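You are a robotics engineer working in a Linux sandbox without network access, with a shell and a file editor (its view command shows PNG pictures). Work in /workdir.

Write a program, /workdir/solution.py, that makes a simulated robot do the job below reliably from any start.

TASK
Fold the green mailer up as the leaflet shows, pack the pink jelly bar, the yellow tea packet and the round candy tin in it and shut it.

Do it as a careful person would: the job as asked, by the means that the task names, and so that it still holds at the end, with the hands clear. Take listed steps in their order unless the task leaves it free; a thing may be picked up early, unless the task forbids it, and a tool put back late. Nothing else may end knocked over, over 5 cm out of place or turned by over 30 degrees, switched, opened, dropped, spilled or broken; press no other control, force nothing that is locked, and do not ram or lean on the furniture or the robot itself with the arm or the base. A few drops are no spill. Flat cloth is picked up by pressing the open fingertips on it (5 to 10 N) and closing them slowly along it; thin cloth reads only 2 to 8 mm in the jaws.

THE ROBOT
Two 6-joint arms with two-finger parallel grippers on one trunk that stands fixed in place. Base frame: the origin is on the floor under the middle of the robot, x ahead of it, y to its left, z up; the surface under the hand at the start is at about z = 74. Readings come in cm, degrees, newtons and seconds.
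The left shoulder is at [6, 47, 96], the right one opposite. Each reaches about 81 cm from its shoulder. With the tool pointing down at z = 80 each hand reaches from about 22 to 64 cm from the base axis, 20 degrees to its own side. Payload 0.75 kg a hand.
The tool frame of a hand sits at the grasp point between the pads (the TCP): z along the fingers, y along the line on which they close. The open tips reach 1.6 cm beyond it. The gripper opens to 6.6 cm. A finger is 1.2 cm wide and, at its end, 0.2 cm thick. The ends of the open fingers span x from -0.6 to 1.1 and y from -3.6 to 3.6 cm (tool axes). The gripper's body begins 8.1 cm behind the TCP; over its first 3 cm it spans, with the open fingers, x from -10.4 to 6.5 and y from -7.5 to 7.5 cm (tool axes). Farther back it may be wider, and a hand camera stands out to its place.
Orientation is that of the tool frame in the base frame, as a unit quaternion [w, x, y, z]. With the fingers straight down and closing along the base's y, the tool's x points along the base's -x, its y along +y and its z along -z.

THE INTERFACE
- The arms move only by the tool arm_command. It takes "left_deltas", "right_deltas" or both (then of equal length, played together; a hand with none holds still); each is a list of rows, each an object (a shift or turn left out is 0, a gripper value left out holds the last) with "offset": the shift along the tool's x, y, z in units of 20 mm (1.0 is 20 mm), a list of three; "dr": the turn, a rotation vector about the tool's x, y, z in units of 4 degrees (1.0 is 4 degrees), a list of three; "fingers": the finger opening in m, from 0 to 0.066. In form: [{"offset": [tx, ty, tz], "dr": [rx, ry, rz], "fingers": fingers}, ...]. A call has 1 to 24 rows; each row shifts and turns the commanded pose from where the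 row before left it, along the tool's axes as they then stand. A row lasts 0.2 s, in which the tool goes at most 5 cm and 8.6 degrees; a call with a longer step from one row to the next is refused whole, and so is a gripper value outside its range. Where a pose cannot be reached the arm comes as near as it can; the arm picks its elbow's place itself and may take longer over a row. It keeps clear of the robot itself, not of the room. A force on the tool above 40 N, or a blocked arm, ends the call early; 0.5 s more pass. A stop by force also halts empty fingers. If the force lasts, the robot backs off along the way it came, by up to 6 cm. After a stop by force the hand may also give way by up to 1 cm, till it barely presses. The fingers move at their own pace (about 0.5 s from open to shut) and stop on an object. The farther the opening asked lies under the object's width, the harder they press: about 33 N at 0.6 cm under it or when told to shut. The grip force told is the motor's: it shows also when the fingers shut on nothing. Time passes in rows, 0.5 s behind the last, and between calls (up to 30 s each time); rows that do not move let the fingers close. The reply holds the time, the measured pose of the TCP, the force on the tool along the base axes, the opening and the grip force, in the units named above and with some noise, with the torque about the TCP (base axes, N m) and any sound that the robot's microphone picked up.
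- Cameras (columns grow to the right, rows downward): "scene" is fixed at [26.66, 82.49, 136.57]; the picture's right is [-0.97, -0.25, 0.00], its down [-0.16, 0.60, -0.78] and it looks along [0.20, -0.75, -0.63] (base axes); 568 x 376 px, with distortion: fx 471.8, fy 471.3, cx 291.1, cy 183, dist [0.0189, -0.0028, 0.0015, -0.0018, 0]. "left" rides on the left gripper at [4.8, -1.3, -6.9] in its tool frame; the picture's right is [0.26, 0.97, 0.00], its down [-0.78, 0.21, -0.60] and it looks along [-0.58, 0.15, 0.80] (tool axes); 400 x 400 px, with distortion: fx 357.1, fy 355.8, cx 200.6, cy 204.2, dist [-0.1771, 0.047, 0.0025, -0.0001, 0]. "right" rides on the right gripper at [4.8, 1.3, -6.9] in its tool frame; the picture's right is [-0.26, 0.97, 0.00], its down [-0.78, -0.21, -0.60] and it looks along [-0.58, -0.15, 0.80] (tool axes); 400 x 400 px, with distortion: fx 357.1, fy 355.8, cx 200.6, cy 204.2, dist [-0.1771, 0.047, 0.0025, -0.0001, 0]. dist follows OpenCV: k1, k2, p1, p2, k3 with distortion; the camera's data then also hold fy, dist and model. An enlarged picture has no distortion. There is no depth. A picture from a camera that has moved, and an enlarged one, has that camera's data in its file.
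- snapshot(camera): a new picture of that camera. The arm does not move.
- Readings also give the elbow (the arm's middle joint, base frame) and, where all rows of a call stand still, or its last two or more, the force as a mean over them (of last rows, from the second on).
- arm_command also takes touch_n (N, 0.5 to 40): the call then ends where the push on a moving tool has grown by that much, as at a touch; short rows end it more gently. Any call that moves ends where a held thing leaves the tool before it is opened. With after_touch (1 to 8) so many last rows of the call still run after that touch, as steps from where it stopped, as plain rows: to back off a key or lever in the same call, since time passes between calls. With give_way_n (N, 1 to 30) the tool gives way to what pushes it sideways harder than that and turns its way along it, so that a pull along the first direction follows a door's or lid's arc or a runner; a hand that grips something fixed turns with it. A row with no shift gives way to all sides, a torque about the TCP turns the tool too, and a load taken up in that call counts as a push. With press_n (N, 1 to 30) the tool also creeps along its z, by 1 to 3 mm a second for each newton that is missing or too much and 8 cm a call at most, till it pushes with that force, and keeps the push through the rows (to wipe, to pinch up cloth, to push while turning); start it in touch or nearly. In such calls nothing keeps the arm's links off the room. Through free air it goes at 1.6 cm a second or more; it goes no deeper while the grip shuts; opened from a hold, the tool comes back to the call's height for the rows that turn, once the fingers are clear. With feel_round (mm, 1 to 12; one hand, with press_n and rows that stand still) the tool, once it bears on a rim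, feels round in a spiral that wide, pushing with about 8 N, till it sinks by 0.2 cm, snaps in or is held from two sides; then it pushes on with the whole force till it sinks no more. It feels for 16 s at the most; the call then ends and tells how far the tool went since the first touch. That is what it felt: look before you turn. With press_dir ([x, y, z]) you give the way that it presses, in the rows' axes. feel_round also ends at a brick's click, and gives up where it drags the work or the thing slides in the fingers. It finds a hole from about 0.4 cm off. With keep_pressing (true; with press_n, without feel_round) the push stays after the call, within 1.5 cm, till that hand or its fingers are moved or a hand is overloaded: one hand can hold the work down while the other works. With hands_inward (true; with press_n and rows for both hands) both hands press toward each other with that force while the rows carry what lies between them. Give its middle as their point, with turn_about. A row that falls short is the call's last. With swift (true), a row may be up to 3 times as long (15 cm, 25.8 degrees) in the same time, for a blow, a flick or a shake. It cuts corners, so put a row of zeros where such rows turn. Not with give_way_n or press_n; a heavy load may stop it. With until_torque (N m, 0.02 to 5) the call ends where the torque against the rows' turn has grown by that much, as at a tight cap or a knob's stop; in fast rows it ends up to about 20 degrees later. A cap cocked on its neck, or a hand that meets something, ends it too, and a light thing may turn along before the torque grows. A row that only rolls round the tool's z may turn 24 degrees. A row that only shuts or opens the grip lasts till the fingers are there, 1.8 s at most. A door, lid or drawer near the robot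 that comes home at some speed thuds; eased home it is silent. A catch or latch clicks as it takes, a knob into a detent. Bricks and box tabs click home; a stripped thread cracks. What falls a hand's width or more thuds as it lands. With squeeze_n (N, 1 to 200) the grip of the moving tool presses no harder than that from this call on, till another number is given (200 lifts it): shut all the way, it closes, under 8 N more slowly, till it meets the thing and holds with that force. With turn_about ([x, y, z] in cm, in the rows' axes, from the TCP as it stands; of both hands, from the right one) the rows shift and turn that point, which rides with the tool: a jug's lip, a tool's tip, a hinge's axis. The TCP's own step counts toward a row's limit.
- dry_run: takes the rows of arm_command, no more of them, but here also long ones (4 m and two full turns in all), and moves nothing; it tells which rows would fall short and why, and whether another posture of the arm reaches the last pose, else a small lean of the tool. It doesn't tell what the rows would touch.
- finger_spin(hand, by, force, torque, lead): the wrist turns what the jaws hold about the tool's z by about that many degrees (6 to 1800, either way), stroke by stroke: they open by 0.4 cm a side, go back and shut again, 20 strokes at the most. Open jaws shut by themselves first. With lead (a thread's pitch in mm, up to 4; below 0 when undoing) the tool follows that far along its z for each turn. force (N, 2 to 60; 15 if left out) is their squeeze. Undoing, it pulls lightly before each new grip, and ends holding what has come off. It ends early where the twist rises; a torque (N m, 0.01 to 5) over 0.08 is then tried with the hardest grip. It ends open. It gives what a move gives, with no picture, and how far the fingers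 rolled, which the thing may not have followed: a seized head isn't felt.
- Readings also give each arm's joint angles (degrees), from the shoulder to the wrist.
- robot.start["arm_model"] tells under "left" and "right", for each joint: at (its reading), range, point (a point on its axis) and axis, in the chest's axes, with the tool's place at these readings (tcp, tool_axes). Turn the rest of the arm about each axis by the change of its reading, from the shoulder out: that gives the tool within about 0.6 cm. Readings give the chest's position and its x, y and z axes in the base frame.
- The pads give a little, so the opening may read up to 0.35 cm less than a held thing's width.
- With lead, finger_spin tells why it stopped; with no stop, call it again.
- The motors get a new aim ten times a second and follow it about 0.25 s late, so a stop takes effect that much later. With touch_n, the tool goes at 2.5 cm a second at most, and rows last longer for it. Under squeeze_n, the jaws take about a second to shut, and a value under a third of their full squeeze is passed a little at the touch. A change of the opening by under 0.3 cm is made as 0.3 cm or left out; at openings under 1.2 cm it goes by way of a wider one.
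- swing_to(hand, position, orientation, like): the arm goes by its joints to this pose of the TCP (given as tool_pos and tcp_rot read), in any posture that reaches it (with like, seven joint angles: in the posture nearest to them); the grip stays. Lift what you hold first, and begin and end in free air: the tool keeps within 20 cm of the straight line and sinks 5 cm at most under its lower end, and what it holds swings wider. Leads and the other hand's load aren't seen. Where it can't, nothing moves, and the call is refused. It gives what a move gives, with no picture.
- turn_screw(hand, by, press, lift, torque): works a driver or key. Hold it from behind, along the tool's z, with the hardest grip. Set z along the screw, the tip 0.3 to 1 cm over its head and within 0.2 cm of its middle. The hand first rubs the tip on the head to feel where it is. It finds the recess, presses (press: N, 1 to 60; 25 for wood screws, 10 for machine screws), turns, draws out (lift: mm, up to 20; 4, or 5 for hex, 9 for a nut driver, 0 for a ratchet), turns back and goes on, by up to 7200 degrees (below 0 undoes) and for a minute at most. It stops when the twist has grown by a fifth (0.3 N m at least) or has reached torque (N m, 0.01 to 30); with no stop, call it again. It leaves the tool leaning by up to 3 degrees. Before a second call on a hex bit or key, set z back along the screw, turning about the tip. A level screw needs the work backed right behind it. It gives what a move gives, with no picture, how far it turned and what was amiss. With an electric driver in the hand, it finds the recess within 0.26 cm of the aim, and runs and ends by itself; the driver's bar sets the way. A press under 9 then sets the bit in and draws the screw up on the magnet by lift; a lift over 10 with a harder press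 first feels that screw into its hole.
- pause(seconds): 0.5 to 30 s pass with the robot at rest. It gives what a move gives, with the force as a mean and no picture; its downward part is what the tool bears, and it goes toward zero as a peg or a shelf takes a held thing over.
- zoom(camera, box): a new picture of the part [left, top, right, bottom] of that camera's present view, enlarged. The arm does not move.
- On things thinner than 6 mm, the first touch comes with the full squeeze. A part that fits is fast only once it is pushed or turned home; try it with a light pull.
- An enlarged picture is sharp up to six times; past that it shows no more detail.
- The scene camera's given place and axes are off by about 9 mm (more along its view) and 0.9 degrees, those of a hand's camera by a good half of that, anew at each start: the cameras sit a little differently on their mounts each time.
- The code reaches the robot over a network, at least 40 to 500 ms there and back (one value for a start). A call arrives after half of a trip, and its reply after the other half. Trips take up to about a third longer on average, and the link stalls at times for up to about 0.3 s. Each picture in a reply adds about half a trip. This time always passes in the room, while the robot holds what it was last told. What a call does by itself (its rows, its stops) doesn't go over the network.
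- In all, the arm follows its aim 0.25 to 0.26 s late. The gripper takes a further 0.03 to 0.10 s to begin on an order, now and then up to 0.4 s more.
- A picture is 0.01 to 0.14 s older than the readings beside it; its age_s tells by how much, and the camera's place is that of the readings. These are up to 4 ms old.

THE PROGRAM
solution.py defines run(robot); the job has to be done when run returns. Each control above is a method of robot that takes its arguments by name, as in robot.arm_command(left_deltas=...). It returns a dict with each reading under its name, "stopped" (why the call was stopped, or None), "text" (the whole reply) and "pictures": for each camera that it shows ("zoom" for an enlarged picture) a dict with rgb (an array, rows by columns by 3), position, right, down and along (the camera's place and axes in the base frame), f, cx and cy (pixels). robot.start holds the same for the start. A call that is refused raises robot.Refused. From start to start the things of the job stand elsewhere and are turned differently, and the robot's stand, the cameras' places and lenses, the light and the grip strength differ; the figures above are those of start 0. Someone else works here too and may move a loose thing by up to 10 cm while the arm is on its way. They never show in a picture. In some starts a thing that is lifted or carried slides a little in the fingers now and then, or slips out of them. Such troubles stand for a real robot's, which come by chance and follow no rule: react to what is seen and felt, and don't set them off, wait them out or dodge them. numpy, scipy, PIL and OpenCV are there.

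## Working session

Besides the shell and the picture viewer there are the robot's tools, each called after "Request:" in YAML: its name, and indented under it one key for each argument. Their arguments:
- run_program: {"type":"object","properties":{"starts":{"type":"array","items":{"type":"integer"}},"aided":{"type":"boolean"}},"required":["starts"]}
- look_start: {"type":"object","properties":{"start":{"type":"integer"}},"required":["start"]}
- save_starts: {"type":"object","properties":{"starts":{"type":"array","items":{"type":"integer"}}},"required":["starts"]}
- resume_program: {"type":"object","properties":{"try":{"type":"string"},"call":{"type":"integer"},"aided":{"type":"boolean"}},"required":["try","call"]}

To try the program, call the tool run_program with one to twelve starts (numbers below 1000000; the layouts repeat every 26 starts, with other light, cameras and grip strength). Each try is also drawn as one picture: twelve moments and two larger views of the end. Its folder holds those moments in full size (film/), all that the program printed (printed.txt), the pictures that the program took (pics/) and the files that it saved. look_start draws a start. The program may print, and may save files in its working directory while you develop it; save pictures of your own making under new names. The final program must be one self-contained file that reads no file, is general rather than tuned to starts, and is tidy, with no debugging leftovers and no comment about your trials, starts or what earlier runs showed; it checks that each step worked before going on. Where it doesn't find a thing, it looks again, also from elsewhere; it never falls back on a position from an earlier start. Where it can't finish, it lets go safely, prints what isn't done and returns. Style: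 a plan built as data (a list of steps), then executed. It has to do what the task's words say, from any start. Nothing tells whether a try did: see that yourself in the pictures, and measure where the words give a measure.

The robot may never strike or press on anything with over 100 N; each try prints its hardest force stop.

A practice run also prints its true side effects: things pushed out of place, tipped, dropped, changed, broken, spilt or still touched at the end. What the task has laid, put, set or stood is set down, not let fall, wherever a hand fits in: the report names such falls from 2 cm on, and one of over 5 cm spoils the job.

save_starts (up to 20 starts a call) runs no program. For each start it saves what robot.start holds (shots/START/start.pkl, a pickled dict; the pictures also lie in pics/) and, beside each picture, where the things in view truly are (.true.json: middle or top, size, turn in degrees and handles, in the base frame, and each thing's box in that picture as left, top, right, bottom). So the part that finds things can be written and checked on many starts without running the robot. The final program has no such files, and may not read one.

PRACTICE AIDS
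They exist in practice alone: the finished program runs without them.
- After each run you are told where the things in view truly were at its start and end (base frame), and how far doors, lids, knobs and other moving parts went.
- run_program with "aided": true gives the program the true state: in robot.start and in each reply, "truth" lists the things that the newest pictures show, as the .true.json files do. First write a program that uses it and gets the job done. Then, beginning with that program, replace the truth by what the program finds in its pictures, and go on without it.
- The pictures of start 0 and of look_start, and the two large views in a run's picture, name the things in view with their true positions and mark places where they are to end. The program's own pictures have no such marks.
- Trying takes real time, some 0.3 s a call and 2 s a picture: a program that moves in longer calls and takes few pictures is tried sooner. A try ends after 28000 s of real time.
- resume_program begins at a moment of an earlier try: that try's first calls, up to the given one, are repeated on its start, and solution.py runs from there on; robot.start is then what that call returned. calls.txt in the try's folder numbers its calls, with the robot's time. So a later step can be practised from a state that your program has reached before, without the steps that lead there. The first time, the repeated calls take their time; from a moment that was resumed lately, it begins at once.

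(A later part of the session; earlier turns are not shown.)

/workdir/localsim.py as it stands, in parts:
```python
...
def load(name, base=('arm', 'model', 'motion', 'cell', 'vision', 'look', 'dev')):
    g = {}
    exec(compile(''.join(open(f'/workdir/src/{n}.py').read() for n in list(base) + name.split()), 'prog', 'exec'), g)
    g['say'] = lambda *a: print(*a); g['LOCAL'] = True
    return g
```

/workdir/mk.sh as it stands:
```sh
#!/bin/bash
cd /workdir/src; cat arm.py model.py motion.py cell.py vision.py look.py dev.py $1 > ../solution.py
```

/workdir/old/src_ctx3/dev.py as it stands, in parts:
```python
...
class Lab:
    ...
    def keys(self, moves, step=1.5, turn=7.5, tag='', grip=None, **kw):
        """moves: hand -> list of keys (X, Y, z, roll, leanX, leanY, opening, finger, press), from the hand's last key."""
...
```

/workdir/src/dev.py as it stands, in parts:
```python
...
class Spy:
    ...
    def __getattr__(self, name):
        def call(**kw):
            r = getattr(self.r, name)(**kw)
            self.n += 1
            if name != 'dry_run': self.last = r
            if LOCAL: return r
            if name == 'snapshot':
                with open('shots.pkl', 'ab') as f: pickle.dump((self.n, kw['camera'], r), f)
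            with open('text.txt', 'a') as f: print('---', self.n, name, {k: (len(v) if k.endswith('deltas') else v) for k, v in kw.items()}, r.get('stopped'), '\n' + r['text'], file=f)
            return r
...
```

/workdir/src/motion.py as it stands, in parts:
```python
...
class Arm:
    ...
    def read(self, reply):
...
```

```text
truly, at the end (base frame, cm): green mailer middle [32.1, 24.5, 74.1], turned -94.0 degrees; pink jelly bar middle [38.0, -12.9, 75.8], turned -115.0 degrees; green mailer inside top [32.5, 24.5, 74.3], turned -94.0 degrees; yellow tea packet middle [45.0, -16.0, 75.8], turned -115.0 degrees; round candy tin middle [30.4, -9.3, 75.8], turned -115.0 degrees; green mailer left front ear middle [25.0, 35.3, 74.1], turned to -0.0 degrees (shut 90.0, open 0.0); green mailer left wall top middle [33.2, 38.9, 74.1], turned to -0.0 degrees (shut 90.0, open 0.0); green mailer left outer wall middle [32.9, 35.7, 74.1], turned to -0.0 degrees (shut 90.0, open 0.0); green mailer left inner wall middle [33.4, 42.1, 74.1], turned to -0.0 degrees (shut 90.0, open 0.0); green mailer left back ear middle [40.7, 34.1, 74.1], turned to 0.0 degrees (shut 90.0, open 0.0); green mailer front wall middle [24.1, 25.1, 74.1], turned to -0.0 degrees (shut 90.0, open 0.0); green mailer back wall middle [40.1, 23.9, 74.1], turned to -0.0 degrees (shut 90.0, open 0.0); preserves board middle [37.5, -12.6, 74.4], turned -115.0 degrees; green mailer left lid wing middle [48.7, 32.6, 74.1], turned to 0.0 degrees (shut 90.0, open 0.0); green mailer right front ear middle [23.4, 14.9, 74.1], turned to -0.0 degrees (shut 90.0, open 0.0); green mailer lid middle [48.0, 23.3, 74.1], turned to -0.0 degrees (shut 90.0, open 0.0)
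truly, parts that move: green mailer back wall turns from 90 (shut) to 0 (open) degrees: -0 at the start, -0 to -0 on the way, -0 at the end; green mailer right back ear turns from 90 (shut) to 0 (open) degrees: 0 at the start, 0 to 0 on the way, 0 at the end; green mailer right outer wall turns from 90 (shut) to 0 (open) degrees: -0 at the start, -0 to -0 on the way, -0 at the end; green mailer lid turns from 90 (shut) to 0 (open) degrees: -0 at the start, -0 to -0 on the way, -0 at the end; green mailer right wall top turns from 90 (shut) to 0 (open) degrees: -0 at the start, -0 to -0 on the way, -0 at the end; green mailer front wall turns from 90 (shut) to 0 (open) degrees: -0 at the start, -0 to -0 on the way, -0 at the end; green mailer right lid wing turns from 90 (shut) to 0 (open) degrees: 0 at the start, 0 to 0 on the way, 0 at the end; green mailer left back ear turns from 90 (shut) to 0 (open) degrees: 0 at the start, 0 to 0 on the way, 0 at the end
Traceback (most recent call last):
  File "solution.py", line 1535, in run
    say('end', c.robot.last['time'], time.time() - t0)
               ~~~~~~~~~~~~^^^^^^^^
KeyError: 'time'

start 14: the program crashed; ended at 10 s after 5 calls; force stops 0; side effects: none; picture: runs/057_start14/film.png
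truly, at the start (base frame, cm): green mailer middle [36.7, 11.2, 74.1], turned -81.0 degrees; pink jelly bar middle [44.5, -26.6, 75.8], turned 71.0 degrees; green mailer inside top [37.1, 11.3, 74.3], turned -81.0 degrees; yellow tea packet middle [37.4, -24.0, 75.8], turned 71.0 degrees; round candy tin middle [52.5, -29.4, 75.8], turned 71.0 degrees; green mailer front wall middle [28.7, 9.9, 74.1], turned to -0.0 degrees (shut 90.0, open 0.0); green mailer right outer wall middle [38.5, 0.1, 74.1], turned to -0.0 degrees (shut 90.0, open 0.0); green mailer right front ear middle [30.5, -0.1, 74.1], turned to -0.0 degrees (shut 90.0, open 0.0); green mailer back wall middle [44.6, 12.5, 74.1], turned to -0.0 degrees (shut 90.0, open 0.0); green mailer right wall top middle [39.0, -3.1, 74.1], turned to -0.0 degrees (shut 90.0, open 0.0); green mailer right back ear middle [46.1, 2.4, 74.1], turned to 0.0 degrees (shut 90.0, open 0.0); green mailer left front ear middle [27.2, 20.1, 74.1], turned to -0.0 degrees (shut 90.0, open 0.0); green mailer left outer wall middle [34.8, 22.3, 74.1], turned to -0.0 degrees (shut 90.0, open 0.0); green mailer right inner wall middle [39.5, -6.2, 74.1], turned to -0.0 degrees (shut 90.0, open 0.0); green mailer left back ear middle [42.8, 22.6, 74.1], turned to 0.0 degrees (shut 90.0, open 0.0); green mailer left wall top middle [34.3, 25.5, 74.1], turned to -0.0 degrees (shut 90.0, open 0.0)
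truly, at the end (base frame, cm): green mailer middle [36.7, 11.2, 74.1], turned -81.0 degrees; pink jelly bar middle [44.5, -26.6, 75.8], turned 71.0 degrees; green mailer inside top [37.1, 11.3, 74.3], turned -81.0 degrees; yellow tea packet middle [37.4, -24.0, 75.8], turned 71.0 degrees; round candy tin middle [52.5, -29.4, 75.8], turned 71.0 degrees; green mailer left wall top middle [34.3, 25.5, 74.1], turned to -0.0 degrees (shut 90.0, open 0.0); green mailer left inner wall middle [33.8, 28.6, 74.1], turned to -0.0 degrees (shut 90.0, open 0.0); green mailer left outer wall middle [34.8, 22.3, 74.1], turned to -0.0 degrees (shut 90.0, open 0.0); green mailer left front ear middle [27.2, 20.1, 74.1], turned to -0.0 degrees (shut 90.0, open 0.0); green mailer left back ear middle [42.8, 22.6, 74.1], turned to 0.0 degrees (shut 90.0, open 0.0); green mailer front wall middle [28.7, 9.9, 74.1], turned to -0.0 degrees (shut 90.0, open 0.0); green mailer back wall middle [44.6, 12.5, 74.1], turned to -0.0 degrees (shut 90.0, open 0.0); green mailer left lid wing middle [50.9, 23.0, 74.1], turned to 0.0 degrees (shut 90.0, open 0.0); green mailer lid middle [52.4, 13.8, 74.1], turned to -0.0 degrees (shut 90.0, open 0.0); green mailer right front ear middle [30.5, -0.1, 74.1], turned to -0.0 degrees (shut 90.0, open 0.0); green mailer right outer wall middle [38.5, 0.1, 74.1], turned to -0.0 degrees (shut 90.0, open 0.0)
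truly, parts that move: green mailer front wall turns from 90 (shut) to 0 (open) degrees: -0 at the start, -0 to -0 on the way, -0 at the end; green mailer right outer wall turns from 90 (shut) to 0 (open) degrees: -0 at the start, -0 to -0 on the way, -0 at the end; green mailer right front ear turns from 90 (shut) to 0 (open) degrees: -0 at the start, -0 to -0 on the way, -0 at the end; green mailer back wall turns from 90 (shut) to 0 (open) degrees: -0 at the start, -0 to -0 on the way, -0 at the end; green mailer right wall top turns from 90 (shut) to 0 (open) degrees: -0 at the start, -0 to -0 on the way, -0 at the end; green mailer right back ear turns from 90 (shut) to 0 (open) degrees: 0 at the start, 0 to 0 on the way, 0 at the end; green mailer left front ear turns from 90 (shut) to 0 (open) degrees: -0 at the start, -0 to -0 on the way, -0 at the end; green mailer left outer wall turns from 90 (shut) to 0 (open) degrees: -0 at the start, -0 to -0 on the way, -0 at the end
Traceback (most recent call last):
  File "solution.py", line 1535, in run
    say('end', c.robot.last['time'], time.time() - t0)
               ~~~~~~~~~~~~^^^^^^^^
KeyError: 'time'

start 17: the program crashed; ended at 10 s after 5 calls; force stops 0; side effects: none; picture: runs/057_start17/film.png
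truly, at the start (base frame, cm): green mailer middle [32.2, 21.2, 74.1], turned -63.0 degrees; pink jelly bar middle [40.0, -9.1, 75.8], turned -85.0 degrees; green mailer inside top [32.6, 21.4, 74.3], turned -63.0 degrees; yellow tea packet middle [47.6, -8.5, 75.8], turned -85.0 degrees; round candy tin middle [31.6, -9.8, 75.8], turned -85.0 degrees; preserves board middle [39.4, -9.2, 74.4], turned -85.0 degrees; green mailer back wall middle [39.4, 24.8, 74.1], turned to -0.0 degrees (shut 90.0, open 0.0); green mailer right back ear middle [43.9, 15.6, 74.1], turned to 0.0 degrees (shut 90.0, open 0.0); green mailer right outer wall middle [37.3, 11.1, 74.1], turned to -0.0 degrees (shut 90.0, open 0.0); green mailer right inner wall middle [40.2, 5.5, 74.1], turned to -0.0 degrees (shut 90.0, open 0.0); green mailer front wall middle [25.1, 17.6, 74.1], turned to -0.0 degrees (shut 90.0, open 0.0); green mailer right wall top middle [38.8, 8.3, 74.1], turned to -0.0 degrees (shut 90.0, open 0.0); green mailer lid middle [46.4, 28.4, 74.1], turned to -0.0 degrees (shut 90.0, open 0.0); green mailer right front ear middle [29.8, 8.5, 74.1], turned to -0.0 degrees (shut 90.0, open 0.0); green mailer left back ear middle [34.6, 33.9, 74.1], turned to 0.0 degrees (shut 90.0, open 0.0); green mailer left outer wall middle [27.1, 31.2, 74.1], turned to -0.0 degrees (shut 90.0, open 0.0)
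truly, at the end (base frame, cm): green mailer middle [32.2, 21.2, 74.1], turned -63.0 degrees; pink jelly bar middle [40.0, -9.1, 75.8], turned -85.0 degrees; green mailer inside top [32.6, 21.4, 74.3], turned -63.0 degrees; yellow tea packet middle [47.6, -8.5, 75.8], turned -85.0 degrees; round candy tin middle [31.6, -9.8, 75.8], turned -85.0 degrees; green mailer left inner wall middle [24.2, 36.9, 74.1], turned to -0.0 degrees (shut 90.0, open 0.0); green mailer left wall top middle [25.7, 34.1, 74.1], turned to -0.0 degrees (shut 90.0, open 0.0); green mailer left back ear middle [34.6, 33.9, 74.1], turned to 0.0 degrees (shut 90.0, open 0.0); green mailer left outer wall middle [27.1, 31.2, 74.1], turned to -0.0 degrees (shut 90.0, open 0.0); preserves board middle [39.4, -9.2, 74.4], turned -85.0 degrees; green mailer left lid wing middle [42.3, 36.7, 74.1], turned to 0.0 degrees (shut 90.0, open 0.0); green mailer right inner wall middle [40.2, 5.5, 74.1], turned to -0.0 degrees (shut 90.0, open 0.0); green mailer left front ear middle [20.5, 26.7, 74.1], turned to -0.0 degrees (shut 90.0, open 0.0); green mailer right wall top middle [38.8, 8.3, 74.1], turned to -0.0 degrees (shut 90.0, open 0.0); green mailer right front ear middle [29.8, 8.5, 74.1], turned to -0.0 degrees (shut 90.0, open 0.0); green mailer right outer wall middle [37.3, 11.1, 74.1], turned to -0.0 degrees (shut 90.0, open 0.0)
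truly, parts that move: green mailer back wall turns from 90 (shut) to 0 (open) degrees: -0 at the start, -0 to -0 on the way, -0 at the end; green mailer right back ear turns from 90 (shut) to 0 (open) degrees: 0 at the start, 0 to 0 on the way, 0 at the end; green mailer right outer wall turns from 90 (shut) to 0 (open) degrees: -0 at the start, -0 to -0 on the way, -0 at the end; green mailer right inner wall turns from 90 (shut) to 0 (open) degrees: -0 at the start, -0 to -0 on the way, -0 at the end; green mailer front wall turns from 90 (shut) to 0 (open) degrees: -0 at the start, -0 to -0 on the way, -0 at the end; green mailer right wall top turns from 90 (shut) to 0 (open) degrees: -0 at the start, -0 to -0 on the way, -0 at the end; green mailer lid turns from 90 (shut) to 0 (open) degrees: -0 at the start, -0 to -0 on the way, -0 at the end; green mailer right front ear turns from 90 (shut) to 0 (open) degrees: -0 at the start, -0 to -0 on the way, -0 at the end
Traceback (most recent call last):
  File "solution.py", line 1535, in run
    say('end', c.robot.last['time'], time.time() - t0)
               ~~~~~~~~~~~~^^^^^^^^
KeyError: 'time'

start 21: the program crashed; ended at 10 s after 5 calls; force stops 0; side effects: none; picture: runs/057_start21/film.png
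truly, at the start (base frame, cm): green mailer middle [38.9, 12.0, 74.1], turned -67.0 degrees; pink jelly bar middle [41.5, -23.4, 75.8], turned -107.0 degrees; green mailer inside top [39.3, 12.1, 74.3], turned -67.0 degrees; yellow tea packet middle [48.8, -25.6, 75.8], turned -107.0 degrees; round candy tin middle [33.5, -20.8, 75.8], turned -107.0 degrees; green mailer front wall middle [31.5, 8.9, 74.1], turned to -0.0 degrees (shut 90.0, open 0.0); green mailer left front ear middle [27.6, 18.4, 74.1], turned to -0.0 degrees (shut 90.0, open 0.0); green mailer right front ear middle [35.6, -0.5, 74.1], turned to -0.0 degrees (shut 90.0, open 0.0); green mailer left outer wall middle [34.5, 22.4, 74.1], turned to -0.0 degrees (shut 90.0, open 0.0); preserves board middle [41.0, -23.2, 74.4], turned -107.0 degrees; green mailer right outer wall middle [43.3, 1.6, 74.1], turned to -0.0 degrees (shut 90.0, open 0.0); green mailer back wall middle [46.3, 15.1, 74.1], turned to -0.0 degrees (shut 90.0, open 0.0); green mailer left wall top middle [33.3, 25.3, 74.1], turned to -0.0 degrees (shut 90.0, open 0.0); green mailer right wall top middle [44.5, -1.4, 74.1], turned to -0.0 degrees (shut 90.0, open 0.0); green mailer left back ear middle [42.2, 24.5, 74.1], turned to 0.0 degrees (shut 90.0, open 0.0); green mailer right back ear middle [50.2, 5.6, 74.1], turned to 0.0 degrees (shut 90.0, open 0.0)
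truly, at the end (base frame, cm): green mailer middle [38.9, 12.0, 74.1], turned -67.0 degrees; pink jelly bar middle [41.5, -23.4, 75.8], turned -107.0 degrees; green mailer inside top [39.3, 12.1, 74.3], turned -67.0 degrees; yellow tea packet middle [48.8, -25.6, 75.8], turned -107.0 degrees; round candy tin middle [33.5, -20.8, 75.8], turned -107.0 degrees; green mailer left inner wall middle [32.1, 28.2, 74.1], turned to -0.0 degrees (shut 90.0, open 0.0); green mailer left wall top middle [33.3, 25.3, 74.1], turned to -0.0 degrees (shut 90.0, open 0.0); green mailer left outer wall middle [34.5, 22.4, 74.1], turned to -0.0 degrees (shut 90.0, open 0.0); green mailer left back ear middle [42.2, 24.5, 74.1], turned to 0.0 degrees (shut 90.0, open 0.0); green mailer left front ear middle [27.6, 18.4, 74.1], turned to -0.0 degrees (shut 90.0, open 0.0); preserves board middle [41.0, -23.2, 74.4], turned -107.0 degrees; green mailer left lid wing middle [50.0, 26.8, 74.1], turned to 0.0 degrees (shut 90.0, open 0.0); green mailer back wall middle [46.3, 15.1, 74.1], turned to -0.0 degrees (shut 90.0, open 0.0); green mailer front wall middle [31.5, 8.9, 74.1], turned to -0.0 degrees (shut 90.0, open 0.0); green mailer right inner wall middle [45.7, -4.3, 74.1], turned to -0.0 degrees (shut 90.0, open 0.0); green mailer lid middle [53.6, 18.2, 74.1], turned to -0.0 degrees (shut 90.0, open 0.0)
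truly, parts that move: green mailer front wall turns from 90 (shut) to 0 (open) degrees: -0 at the start, -0 to -0 on the way, -0 at the end; green mailer left front ear turns from 90 (shut) to 0 (open) degrees: -0 at the start, -0 to -0 on the way, -0 at the end; green mailer right front ear turns from 90 (shut) to 0 (open) degrees: -0 at the start, -0 to -0 on the way, -0 at the end; green mailer left outer wall turns from 90 (shut) to 0 (open) degrees: -0 at the start, -0 to -0 on the way, -0 at the end; green mailer right outer wall turns from 90 (shut) to 0 (open) degrees: -0 at the start, -0 to -0 on the way, -0 at the end; green mailer back wall turns from 90 (shut) to 0 (open) degrees: -0 at the start, -0 to -0 on the way, -0 at the end; green mailer left wall top turns from 90 (shut) to 0 (open) degrees: -0 at the start, -0 to -0 on the way, -0 at the end; green mailer right wall top turns from 90 (shut) to 0 (open) degrees: -0 at the start, -0 to -0 on the way, -0 at the end
Traceback (most recent call last):
  File "solution.py", line 1535, in run
    say('end', c.robot.last['time'], time.time() - t0)
               ~~~~~~~~~~~~^^^^^^^^
KeyError: 'time'

start 25: the program crashed; ended at 10 s after 5 calls; force stops 0; side effects: none; picture: runs/057_start25/film.png
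truly, at the start (base frame, cm): green mailer middle [42.3, 19.7, 74.1], turned -95.0 degrees; pink jelly bar middle [52.1, -11.4, 75.8], turned -74.0 degrees; green mailer inside top [42.7, 19.6, 74.3], turned -95.0 degrees; yellow tea packet middle [59.4, -9.4, 75.8], turned -74.0 degrees; round candy tin middle [44.0, -13.7, 75.8], turned -74.0 degrees; green mailer right inner wall middle [40.7, 2.1, 74.1], turned to -0.0 degrees (shut 90.0, open 0.0); preserves board middle [51.5, -11.6, 74.4], turned -74.0 degrees; green mailer right front ear middle [33.5, 10.2, 74.1], turned to -0.0 degrees (shut 90.0, open 0.0); green mailer right wall top middle [41.0, 5.2, 74.1], turned to -0.0 degrees (shut 90.0, open 0.0); green mailer front wall middle [34.3, 20.4, 74.1], turned to -0.0 degrees (shut 90.0, open 0.0); green mailer right outer wall middle [41.3, 8.4, 74.1], turned to -0.0 degrees (shut 90.0, open 0.0); green mailer right back ear middle [49.2, 8.7, 74.1], turned to 0.0 degrees (shut 90.0, open 0.0); green mailer left front ear middle [35.4, 30.6, 74.1], turned to -0.0 degrees (shut 90.0, open 0.0); green mailer back wall middle [50.4, 18.9, 74.1], turned to -0.0 degrees (shut 90.0, open 0.0); green mailer left outer wall middle [43.4, 30.9, 74.1], turned to -0.0 degrees (shut 90.0, open 0.0); green mailer right lid wing middle [57.4, 8.9, 74.1], turned to 0.0 degrees (shut 90.0, open 0.0)
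truly, at the end (base frame, cm): green mailer middle [42.3, 19.7, 74.1], turned -95.0 degrees; pink jelly bar middle [52.1, -11.4, 75.8], turned -74.0 degrees; green mailer inside top [42.7, 19.6, 74.3], turned -95.0 degrees; yellow tea packet middle [59.4, -9.4, 75.8], turned -74.0 degrees; round candy tin middle [44.0, -13.7, 75.8], turned -74.0 degrees; green mailer left front ear middle [35.4, 30.6, 74.1], turned to -0.0 degrees (shut 90.0, open 0.0); green mailer left inner wall middle [44.0, 37.2, 74.1], turned to -0.0 degrees (shut 90.0, open 0.0); green mailer left wall top middle [43.7, 34.1, 74.1], turned to -0.0 degrees (shut 90.0, open 0.0); green mailer left outer wall middle [43.4, 30.9, 74.1], turned to -0.0 degrees (shut 90.0, open 0.0); green mailer right inner wall middle [40.7, 2.1, 74.1], turned to -0.0 degrees (shut 90.0, open 0.0); green mailer front wall middle [34.3, 20.4, 74.1], turned to -0.0 degrees (shut 90.0, open 0.0); preserves board middle [51.5, -11.6, 74.4], turned -74.0 degrees; green mailer right wall top middle [41.0, 5.2, 74.1], turned to -0.0 degrees (shut 90.0, open 0.0); green mailer left back ear middle [51.2, 29.1, 74.1], turned to 0.0 degrees (shut 90.0, open 0.0); green mailer right outer wall middle [41.3, 8.4, 74.1], turned to -0.0 degrees (shut 90.0, open 0.0); green mailer right front ear middle [33.5, 10.2, 74.1], turned to -0.0 degrees (shut 90.0, open 0.0)
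truly, parts that move: green mailer right inner wall turns from 90 (shut) to 0 (open) degrees: -0 at the start, -0 to -0 on the way, -0 at the end; green mailer right front ear turns from 90 (shut) to 0 (open) degrees: -0 at the start, -0 to -0 on the way, -0 at the end; green mailer right wall top turns from 90 (shut) to 0 (open) degrees: -0 at the start, -0 to -0 on the way, -0 at the end; green mailer front wall turns from 90 (shut) to 0 (open) degrees: -0 at the start, -0 to -0 on the way, -0 at the end; green mailer right outer wall turns from 90 (shut) to 0 (open) degrees: -0 at the start, -0 to -0 on the way, -0 at the end; green mailer right back ear turns from 90 (shut) to 0 (open) degrees: 0 at the start, 0 to 0 on the way, 0 at the end; green mailer left front ear turns from 90 (shut) to 0 (open) degrees: -0 at the start, -0 to -0 on the way, -0 at the end; green mailer back wall turns from 90 (shut) to 0 (open) degrees: -0 at the start, -0 to -0 on the way, -0 at the end
Traceback (most recent call last):
  File "solution.py", line 1535, in run
    say('end', c.robot.last['time'], time.time() - t0)
               ~~~~~~~~~~~~^^^^^^^^
KeyError: 'time'
```

```bash
cd /workdir; for d in runs/057*; do echo $d; cat $d/log.txt | sed 's/  */ /g; s/\[ /[/g' | cut -c1-200; done
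```

```text
runs/057_start0
Traceback (most recent call last):
 File "solution.py", line 1506, in run
 views, sights, misfit = c.calibrate(12)
 ~~~~~~~~~~~^^^^
 File "solution.py", line 1025, in calibrate
 views[hand].append(self.shot(hand))
 ~~~~~~~~~^^^^^^
 File "solution.py", line 988, in shot
 view = View(self.arms.take(self.robot.snapshot(camera=hand))["pictures"][hand])
 ~~~~~~~~~~~~~~^^^^^^^^^^^^^^^^^^^^^^^^^^^^^^^^^^
 File "solution.py", line 380, in take
 arm.read(reply)
 ~~~~~~~~^^^^^^^
 File "solution.py", line 306, in read
 w, x, y, z = reply[self.hand + "_tcp_rot"]
 ~~~~~^^^^^^^^^^^^^^^^^^^^^^^^
KeyError: 'left_tcp_rot'

runs/057_start1
Traceback (most recent call last):
 File "solution.py", line 1506, in run
 views, sights, misfit = c.calibrate(12)
 ~~~~~~~~~~~^^^^
 File "solution.py", line 1025, in calibrate
 views[hand].append(self.shot(hand))
 ~~~~~~~~~^^^^^^
 File "solution.py", line 988, in shot
 view = View(self.arms.take(self.robot.snapshot(camera=hand))["pictures"][hand])
 ~~~~~~~~~~~~~~^^^^^^^^^^^^^^^^^^^^^^^^^^^^^^^^^^
 File "solution.py", line 380, in take
 arm.read(reply)
 ~~~~~~~~^^^^^^^
 File "solution.py", line 306, in read
 w, x, y, z = reply[self.hand + "_tcp_rot"]
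 ~~~~~^^^^^^^^^^^^^^^^^^^^^^^^
KeyError: 'left_tcp_rot'

runs/057_start12
Traceback (most recent call last):
 File "solution.py", line 1506, in run
 views, sights, misfit = c.calibrate(12)
 ~~~~~~~~~~~^^^^
 File "solution.py", line 1025, in calibrate
 views[hand].append(self.shot(hand))
 ~~~~~~~~~^^^^^^
 File "solution.py", line 988, in shot
 view = View(self.arms.take(self.robot.snapshot(camera=hand))["pictures"][hand])
 ~~~~~~~~~~~~~~^^^^^^^^^^^^^^^^^^^^^^^^^^^^^^^^^^
 File "solution.py", line 380, in take
 arm.read(reply)
 ~~~~~~~~^^^^^^^
 File "solution.py", line 306, in read
 w, x, y, z = reply[self.hand + "_tcp_rot"]
 ~~~~~^^^^^^^^^^^^^^^^^^^^^^^^
KeyError: 'left_tcp_rot'

runs/057_start14
Traceback (most recent call last):
 File "solution.py", line 1506, in run
 views, sights, misfit = c.calibrate(12)
 ~~~~~~~~~~~^^^^
 File "solution.py", line 1025, in calibrate
 views[hand].append(self.shot(hand))
 ~~~~~~~~~^^^^^^
 File "solution.py", line 988, in shot
 view = View(self.arms.take(self.robot.snapshot(camera=hand))["pictures"][hand])
 ~~~~~~~~~~~~~~^^^^^^^^^^^^^^^^^^^^^^^^^^^^^^^^^^
 File "solution.py", line 380, in take
 arm.read(reply)
 ~~~~~~~~^^^^^^^
 File "solution.py", line 306, in read
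 w, x, y, z = reply[self.hand + "_tcp_rot"]
 ~~~~~^^^^^^^^^^^^^^^^^^^^^^^^
KeyError: 'left_tcp_rot'

runs/057_start17
Traceback (most recent call last):
 File "solution.py", line 1506, in run
 views, sights, misfit = c.calibrate(12)
 ~~~~~~~~~~~^^^^
 File "solution.py", line 1025, in calibrate
 views[hand].append(self.shot(hand))
 ~~~~~~~~~^^^^^^
 File "solution.py", line 988, in shot
 view = View(self.arms.take(self.robot.snapshot(camera=hand))["pictures"][hand])
 ~~~~~~~~~~~~~~^^^^^^^^^^^^^^^^^^^^^^^^^^^^^^^^^^
 File "solution.py", line 380, in take
 arm.read(reply)
 ~~~~~~~~^^^^^^^
 File "solution.py", line 306, in read
 w, x, y, z = reply[self.hand + "_tcp_rot"]
 ~~~~~^^^^^^^^^^^^^^^^^^^^^^^^
KeyError: 'left_tcp_rot'

runs/057_start21
Traceback (most recent call last):
 File "solution.py", line 1506, in run
 views, sights, misfit = c.calibrate(12)
 ~~~~~~~~~~~^^^^
 File "solution.py", line 1025, in calibrate
 views[hand].append(self.shot(hand))
 ~~~~~~~~~^^^^^^
 File "solution.py", line 988, in shot
 view = View(self.arms.take(self.robot.snapshot(camera=hand))["pictures"][hand])
 ~~~~~~~~~~~~~~^^^^^^^^^^^^^^^^^^^^^^^^^^^^^^^^^^
 File "solution.py", line 380, in take
 arm.read(reply)
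 ~~~~~~~~^^^^^^^
 File "solution.py", line 306, in read
 w, x, y, z = reply[self.hand + "_tcp_rot"]
 ~~~~~^^^^^^^^^^^^^^^^^^^^^^^^
KeyError: 'left_tcp_rot'

runs/057_start25
Traceback (most recent call last):
 File "solution.py", line 1506, in run
 views, sights, misfit = c.calibrate(12)
 ~~~~~~~~~~~^^^^
 File "solution.py", line 1025, in calibrate
 views[hand].append(self.shot(hand))
 ~~~~~~~~~^^^^^^
 File "solution.py", line 988, in shot
 view = View(self.arms.take(self.robot.snapshot(camera=hand))["pictures"][hand])
 ~~~~~~~~~~~~~~^^^^^^^^^^^^^^^^^^^^^^^^^^^^^^^^^^
 File "solution.py", line 380, in take
 arm.read(reply)
 ~~~~~~~~^^^^^^^
 File "solution.py", line 306, in read
 w, x, y, z = reply[self.hand + "_tcp_rot"]
 ~~~~~^^^^^^^^^^^^^^^^^^^^^^^^
KeyError: 'left_tcp_rot'

runs/057_start3
Traceback (most recent call last):
 File "solution.py", line 1506, in run
 views, sights, misfit = c.calibrate(12)
 ~~~~~~~~~~~^^^^
 File "solution.py", line 1025, in calibrate
 views[hand].append(self.shot(hand))
 ~~~~~~~~~^^^^^^
 File "solution.py", line 988, in shot
 view = View(self.arms.take(self.robot.snapshot(camera=hand))["pictures"][hand])
 ~~~~~~~~~~~~~~^^^^^^^^^^^^^^^^^^^^^^^^^^^^^^^^^^
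 File "solution.py", line 380, in take
 arm.read(reply)
 ~~~~~~~~^^^^^^^
 File "solution.py", line 306, in read
 w, x, y, z = reply[self.hand + "_tcp_rot"]
 ~~~~~^^^^^^^^^^^^^^^^^^^^^^^^
KeyError: 'left_tcp_rot'

runs/057_start6
Traceback (most recent call last):
 File "solution.py", line 1506, in run
 views, sights, misfit = c.calibrate(12)
 ~~~~~~~~~~~^^^^
 File "solution.py", line 1025, in calibrate
 views[hand].append(self.shot(hand))
 ~~~~~~~~~^^^^^^
 File "solution.py", line 988, in shot
 view = View(self.arms.take(self.robot.snapshot(camera=hand))["pictures"][hand])
 ~~~~~~~~~~~~~~^^^^^^^^^^^^^^^^^^^^^^^^^^^^^^^^^^
 File "solution.py", line 380, in take
 arm.read(reply)
 ~~~~~~~~^^^^^^^
 File "solution.py", line 306, in read
 w, x, y, z = reply[self.hand + "_tcp_rot"]
 ~~~~~^^^^^^^^^^^^^^^^^^^^^^^^
KeyError: 'left_tcp_rot'

runs/057_start7
Traceback (most recent call last):
 File "solution.py", line 1506, in run
 views, sights, misfit = c.calibrate(12)
 ~~~~~~~~~~~^^^^
 File "solution.py", line 1025, in calibrate
 views[hand].append(self.shot(hand))
 ~~~~~~~~~^^^^^^
 File "solution.py", line 988, in shot
 view = View(self.arms.take(self.robot.snapshot(camera=hand))["pictures"][hand])
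 ~~~~~~~~~~~~~~^^^^^^^^^^^^^^^^^^^^^^^^^^^^^^^^^^
 File "solution.py", line 380, in take
 arm.read(reply)
 ~~~~~~~~^^^^^^^
 File "solution.py", line 306, in read
 w, x, y, z = reply[self.hand + "_tcp_rot"]
 ~~~~~^^^^^^^^^^^^^^^^^^^^^^^^
KeyError: 'left_tcp_rot'
```

```bash
cd /workdir && sed -i 's/view = View(self.arms.take(self.robot.snapshot(camera=hand))\["pictures"\]\[hand\])/view = View(self.robot.snapshot(camera=hand)["pictures"][hand])/' src/look.py && python - <<'EOF'
s=open('/workdir/src/dev.py').read()
s=s.replace("if name != 'dry_run': self.last = r","if name != 'dry_run': self.last = {**self.last, **r}")
s=s.replace("pickle.dump((self.n, kw['camera'], r), f)","pickle.dump((self.n, kw['camera'], {**self.last, 'pictures': r['pictures']}), f)")
open('/workdir/src/dev.py','w').write(s)
import pickle
n,c,r=pickle.load(open('/workdir/runs/057_start6/shots.pkl','rb'))
print(r.keys(), r['text'], {k:v for k,v in r['pictures'][c].items() if k!='rgb'})
EOF
rm -rf runs/057*; ./mk.sh "ops.py x_30.py"
```

```text
dict_keys(['stopped', 'text', 'taken', 'truth', 'pictures']) taken {'position': array([ 36.08,  34.1 , 102.08]), 'right': array([-0.2998, -0.6601,  0.6888]), 'down': array([-0.9188,  0.394 , -0.0223]), 'along': array([-0.2567, -0.6396, -0.7246]), 'f': 357.1, 'cx': 200.6, 'cy': 204.2, 'fy': 355.8, 'dist': array([-1.771e-01,  4.700e-02,  2.500e-03, -1.000e-04,  0.000e+00]), 'model': 'radial', 'age_s': 0.085}
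```

Request:
run_program:
  starts: [6]
  aided: true

```text
start 6: the program ran to its end; ended at 223 s after 103 calls; force stops 0; side effects: none; picture: runs/058_start6/film.png
truly, at the start (base frame, cm): green mailer middle [32.1, 3.1, 74.1], turned -98.0 degrees; pink jelly bar middle [38.9, -23.8, 75.8], turned -78.0 degrees; green mailer inside top [32.5, 3.0, 74.3], turned -98.0 degrees; yellow tea packet middle [46.3, -22.3, 75.8], turned -78.0 degrees; round candy tin middle [30.6, -25.5, 75.8], turned -78.0 degrees; preserves board middle [38.3, -24.0, 74.4], turned -78.0 degrees; green mailer back wall middle [40.1, 2.0, 74.1], turned to -0.0 degrees (shut 90.0, open 0.0); green mailer left back ear middle [41.3, 12.1, 74.1], turned to 0.0 degrees (shut 90.0, open 0.0); green mailer front wall middle [24.2, 4.2, 74.1], turned to -0.0 degrees (shut 90.0, open 0.0); green mailer left outer wall middle [33.6, 14.2, 74.1], turned to -0.0 degrees (shut 90.0, open 0.0); green mailer right inner wall middle [29.7, -14.4, 74.1], turned to -0.0 degrees (shut 90.0, open 0.0); green mailer right back ear middle [38.5, -8.1, 74.1], turned to 0.0 degrees (shut 90.0, open 0.0); green mailer right outer wall middle [30.6, -8.1, 74.1], turned to -0.0 degrees (shut 90.0, open 0.0); green mailer lid middle [47.9, 0.9, 74.1], turned to -0.0 degrees (shut 90.0, open 0.0); green mailer left wall top middle [34.1, 17.4, 74.1], turned to -0.0 degrees (shut 90.0, open 0.0); green mailer left front ear middle [25.7, 14.3, 74.1], turned to -0.0 degrees (shut 90.0, open 0.0)
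truly, at the end (base frame, cm): green mailer middle [31.9, 2.7, 74.2], turned -97.0 degrees; pink jelly bar middle [38.9, -23.8, 75.8], turned -78.0 degrees; green mailer inside top [32.3, 2.7, 74.3], turned -97.0 degrees; yellow tea packet middle [46.3, -22.3, 75.8], turned -78.0 degrees; round candy tin middle [30.6, -25.5, 75.8], turned -78.0 degrees; green mailer back wall middle [39.9, 1.7, 74.1], turned to 0.0 degrees (shut 90.0, open 0.0); green mailer left back ear middle [41.1, 11.9, 74.2], turned to 0.0 degrees (shut 90.0, open 0.0); green mailer left outer wall middle [33.4, 13.9, 74.2], turned to 0.0 degrees (shut 90.0, open 0.0); green mailer lid middle [47.8, 0.7, 74.2], turned to 0.0 degrees (shut 90.0, open 0.0); green mailer left lid wing middle [49.0, 9.9, 74.2], turned to 0.0 degrees (shut 90.0, open 0.0); green mailer left wall top middle [33.8, 17.1, 74.2], turned to 0.3 degrees (shut 90.0, open 0.0); green mailer left inner wall middle [34.2, 20.2, 74.2], turned to -0.0 degrees (shut 90.0, open 0.0); green mailer front wall middle [24.0, 3.8, 74.2], turned to 0.0 degrees (shut 90.0, open 0.0); green mailer left front ear middle [25.4, 13.9, 74.2], turned to 0.0 degrees (shut 90.0, open 0.0); green mailer right back ear middle [38.5, -8.5, 74.2], turned to 0.1 degrees (shut 90.0, open 0.0); green mailer right outer wall middle [30.5, -8.4, 74.2], turned to 0.0 degrees (shut 90.0, open 0.0)
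truly, parts that move: green mailer back wall turns from 90 (shut) to 0 (open) degrees: -0 at the start, -0 to -0 on the way, 0 at the end; green mailer left back ear turns from 90 (shut) to 0 (open) degrees: 0 at the start, 0 to 0 on the way, 0 at the end; green mailer front wall turns from 90 (shut) to 0 (open) degrees: -0 at the start, -0 to -0 on the way, 0 at the end; green mailer left outer wall turns from 90 (shut) to 0 (open) degrees: -0 at the start, -0.1 to -0 on the way, 0 at the end; green mailer right inner wall turns from 90 (shut) to 0 (open) degrees: -0 at the start, -0 to -0 on the way, -0 at the end; green mailer right back ear turns from 90 (shut) to 0 (open) degrees: 0 at the start, 0 to 0.1 on the way, 0.1 at the end; green mailer right outer wall turns from 90 (shut) to 0 (open) degrees: -0 at the start, -0 to 0.1 on the way, 0 at the end; green mailer lid turns from 90 (shut) to 0 (open) degrees: -0 at the start, -0 to -0 on the way, 0 at the end
```

```bash
cd /workdir; ls -d runs/05[6-9]*; cat $(ls -dt runs/*/ | head -1)/log.txt | sed 's/  */ /g; s/\[ /[/g' | cut -c1-200
```

```text
runs/056_start6
runs/058_start6
views [12, 12] sights 24 [1.3 0.6 0.9 0.6 0.7 1.1 0.9 1.5 1.7 0.7 0.7 1.6 0.9 1.7 1.3 0.9 1.3 1.3 0.9 1.1 1.5 1.2 1.9 1.2] 106.5 100.30327272415161
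place [32.38 3.08 -7.67] miss [0.28 0.02] 0.3259225845380857
left [0.1 0.14 -0.2 -0.02 -0.02 2.48] [-0.38 0.3 0.23] [-0.45 0.12 -0.19]
right [-0.49 0.04 -0.03 1.38 -0.74 1.89] [-1.09 -0.12 0.9 ] [-0.19 -0.05 0.09]
touch left [37.7 16.87 73.78] 0.3 [0.7 -0.03 -0.27 -0.33] [-30. 29. 117. -62. 35. 3.]
touch left [49.34 25.03 74.39] 0.0 [0.85 -0.08 -0.12 -0.15] [-12. 34. 115. -102. 43. 50.]
touch left [41.89 22.37 73.59] 0.0 [0.64 -0.03 -0.15 -0.16] [-18. 31. 116. -70. 41. 151.]
touch right [24.29 10.2 73.71] 0.3 [0.64 0.09 0.05 0.04] [65. 52. 64. 23. 44. -59.]
touch right [31.16 14.06 73.76] 0.3 [0.39 -0.05 -0.07 -0.09] [63. 54. 67. 35. 28. -163.]
touch right [38.37 7.01 76.41] 0.3 [0.65 0.14 -0.02 -0.05] [51. 55. 62. 37. 47. -62.]
end 223.0 171.78421568870544
```

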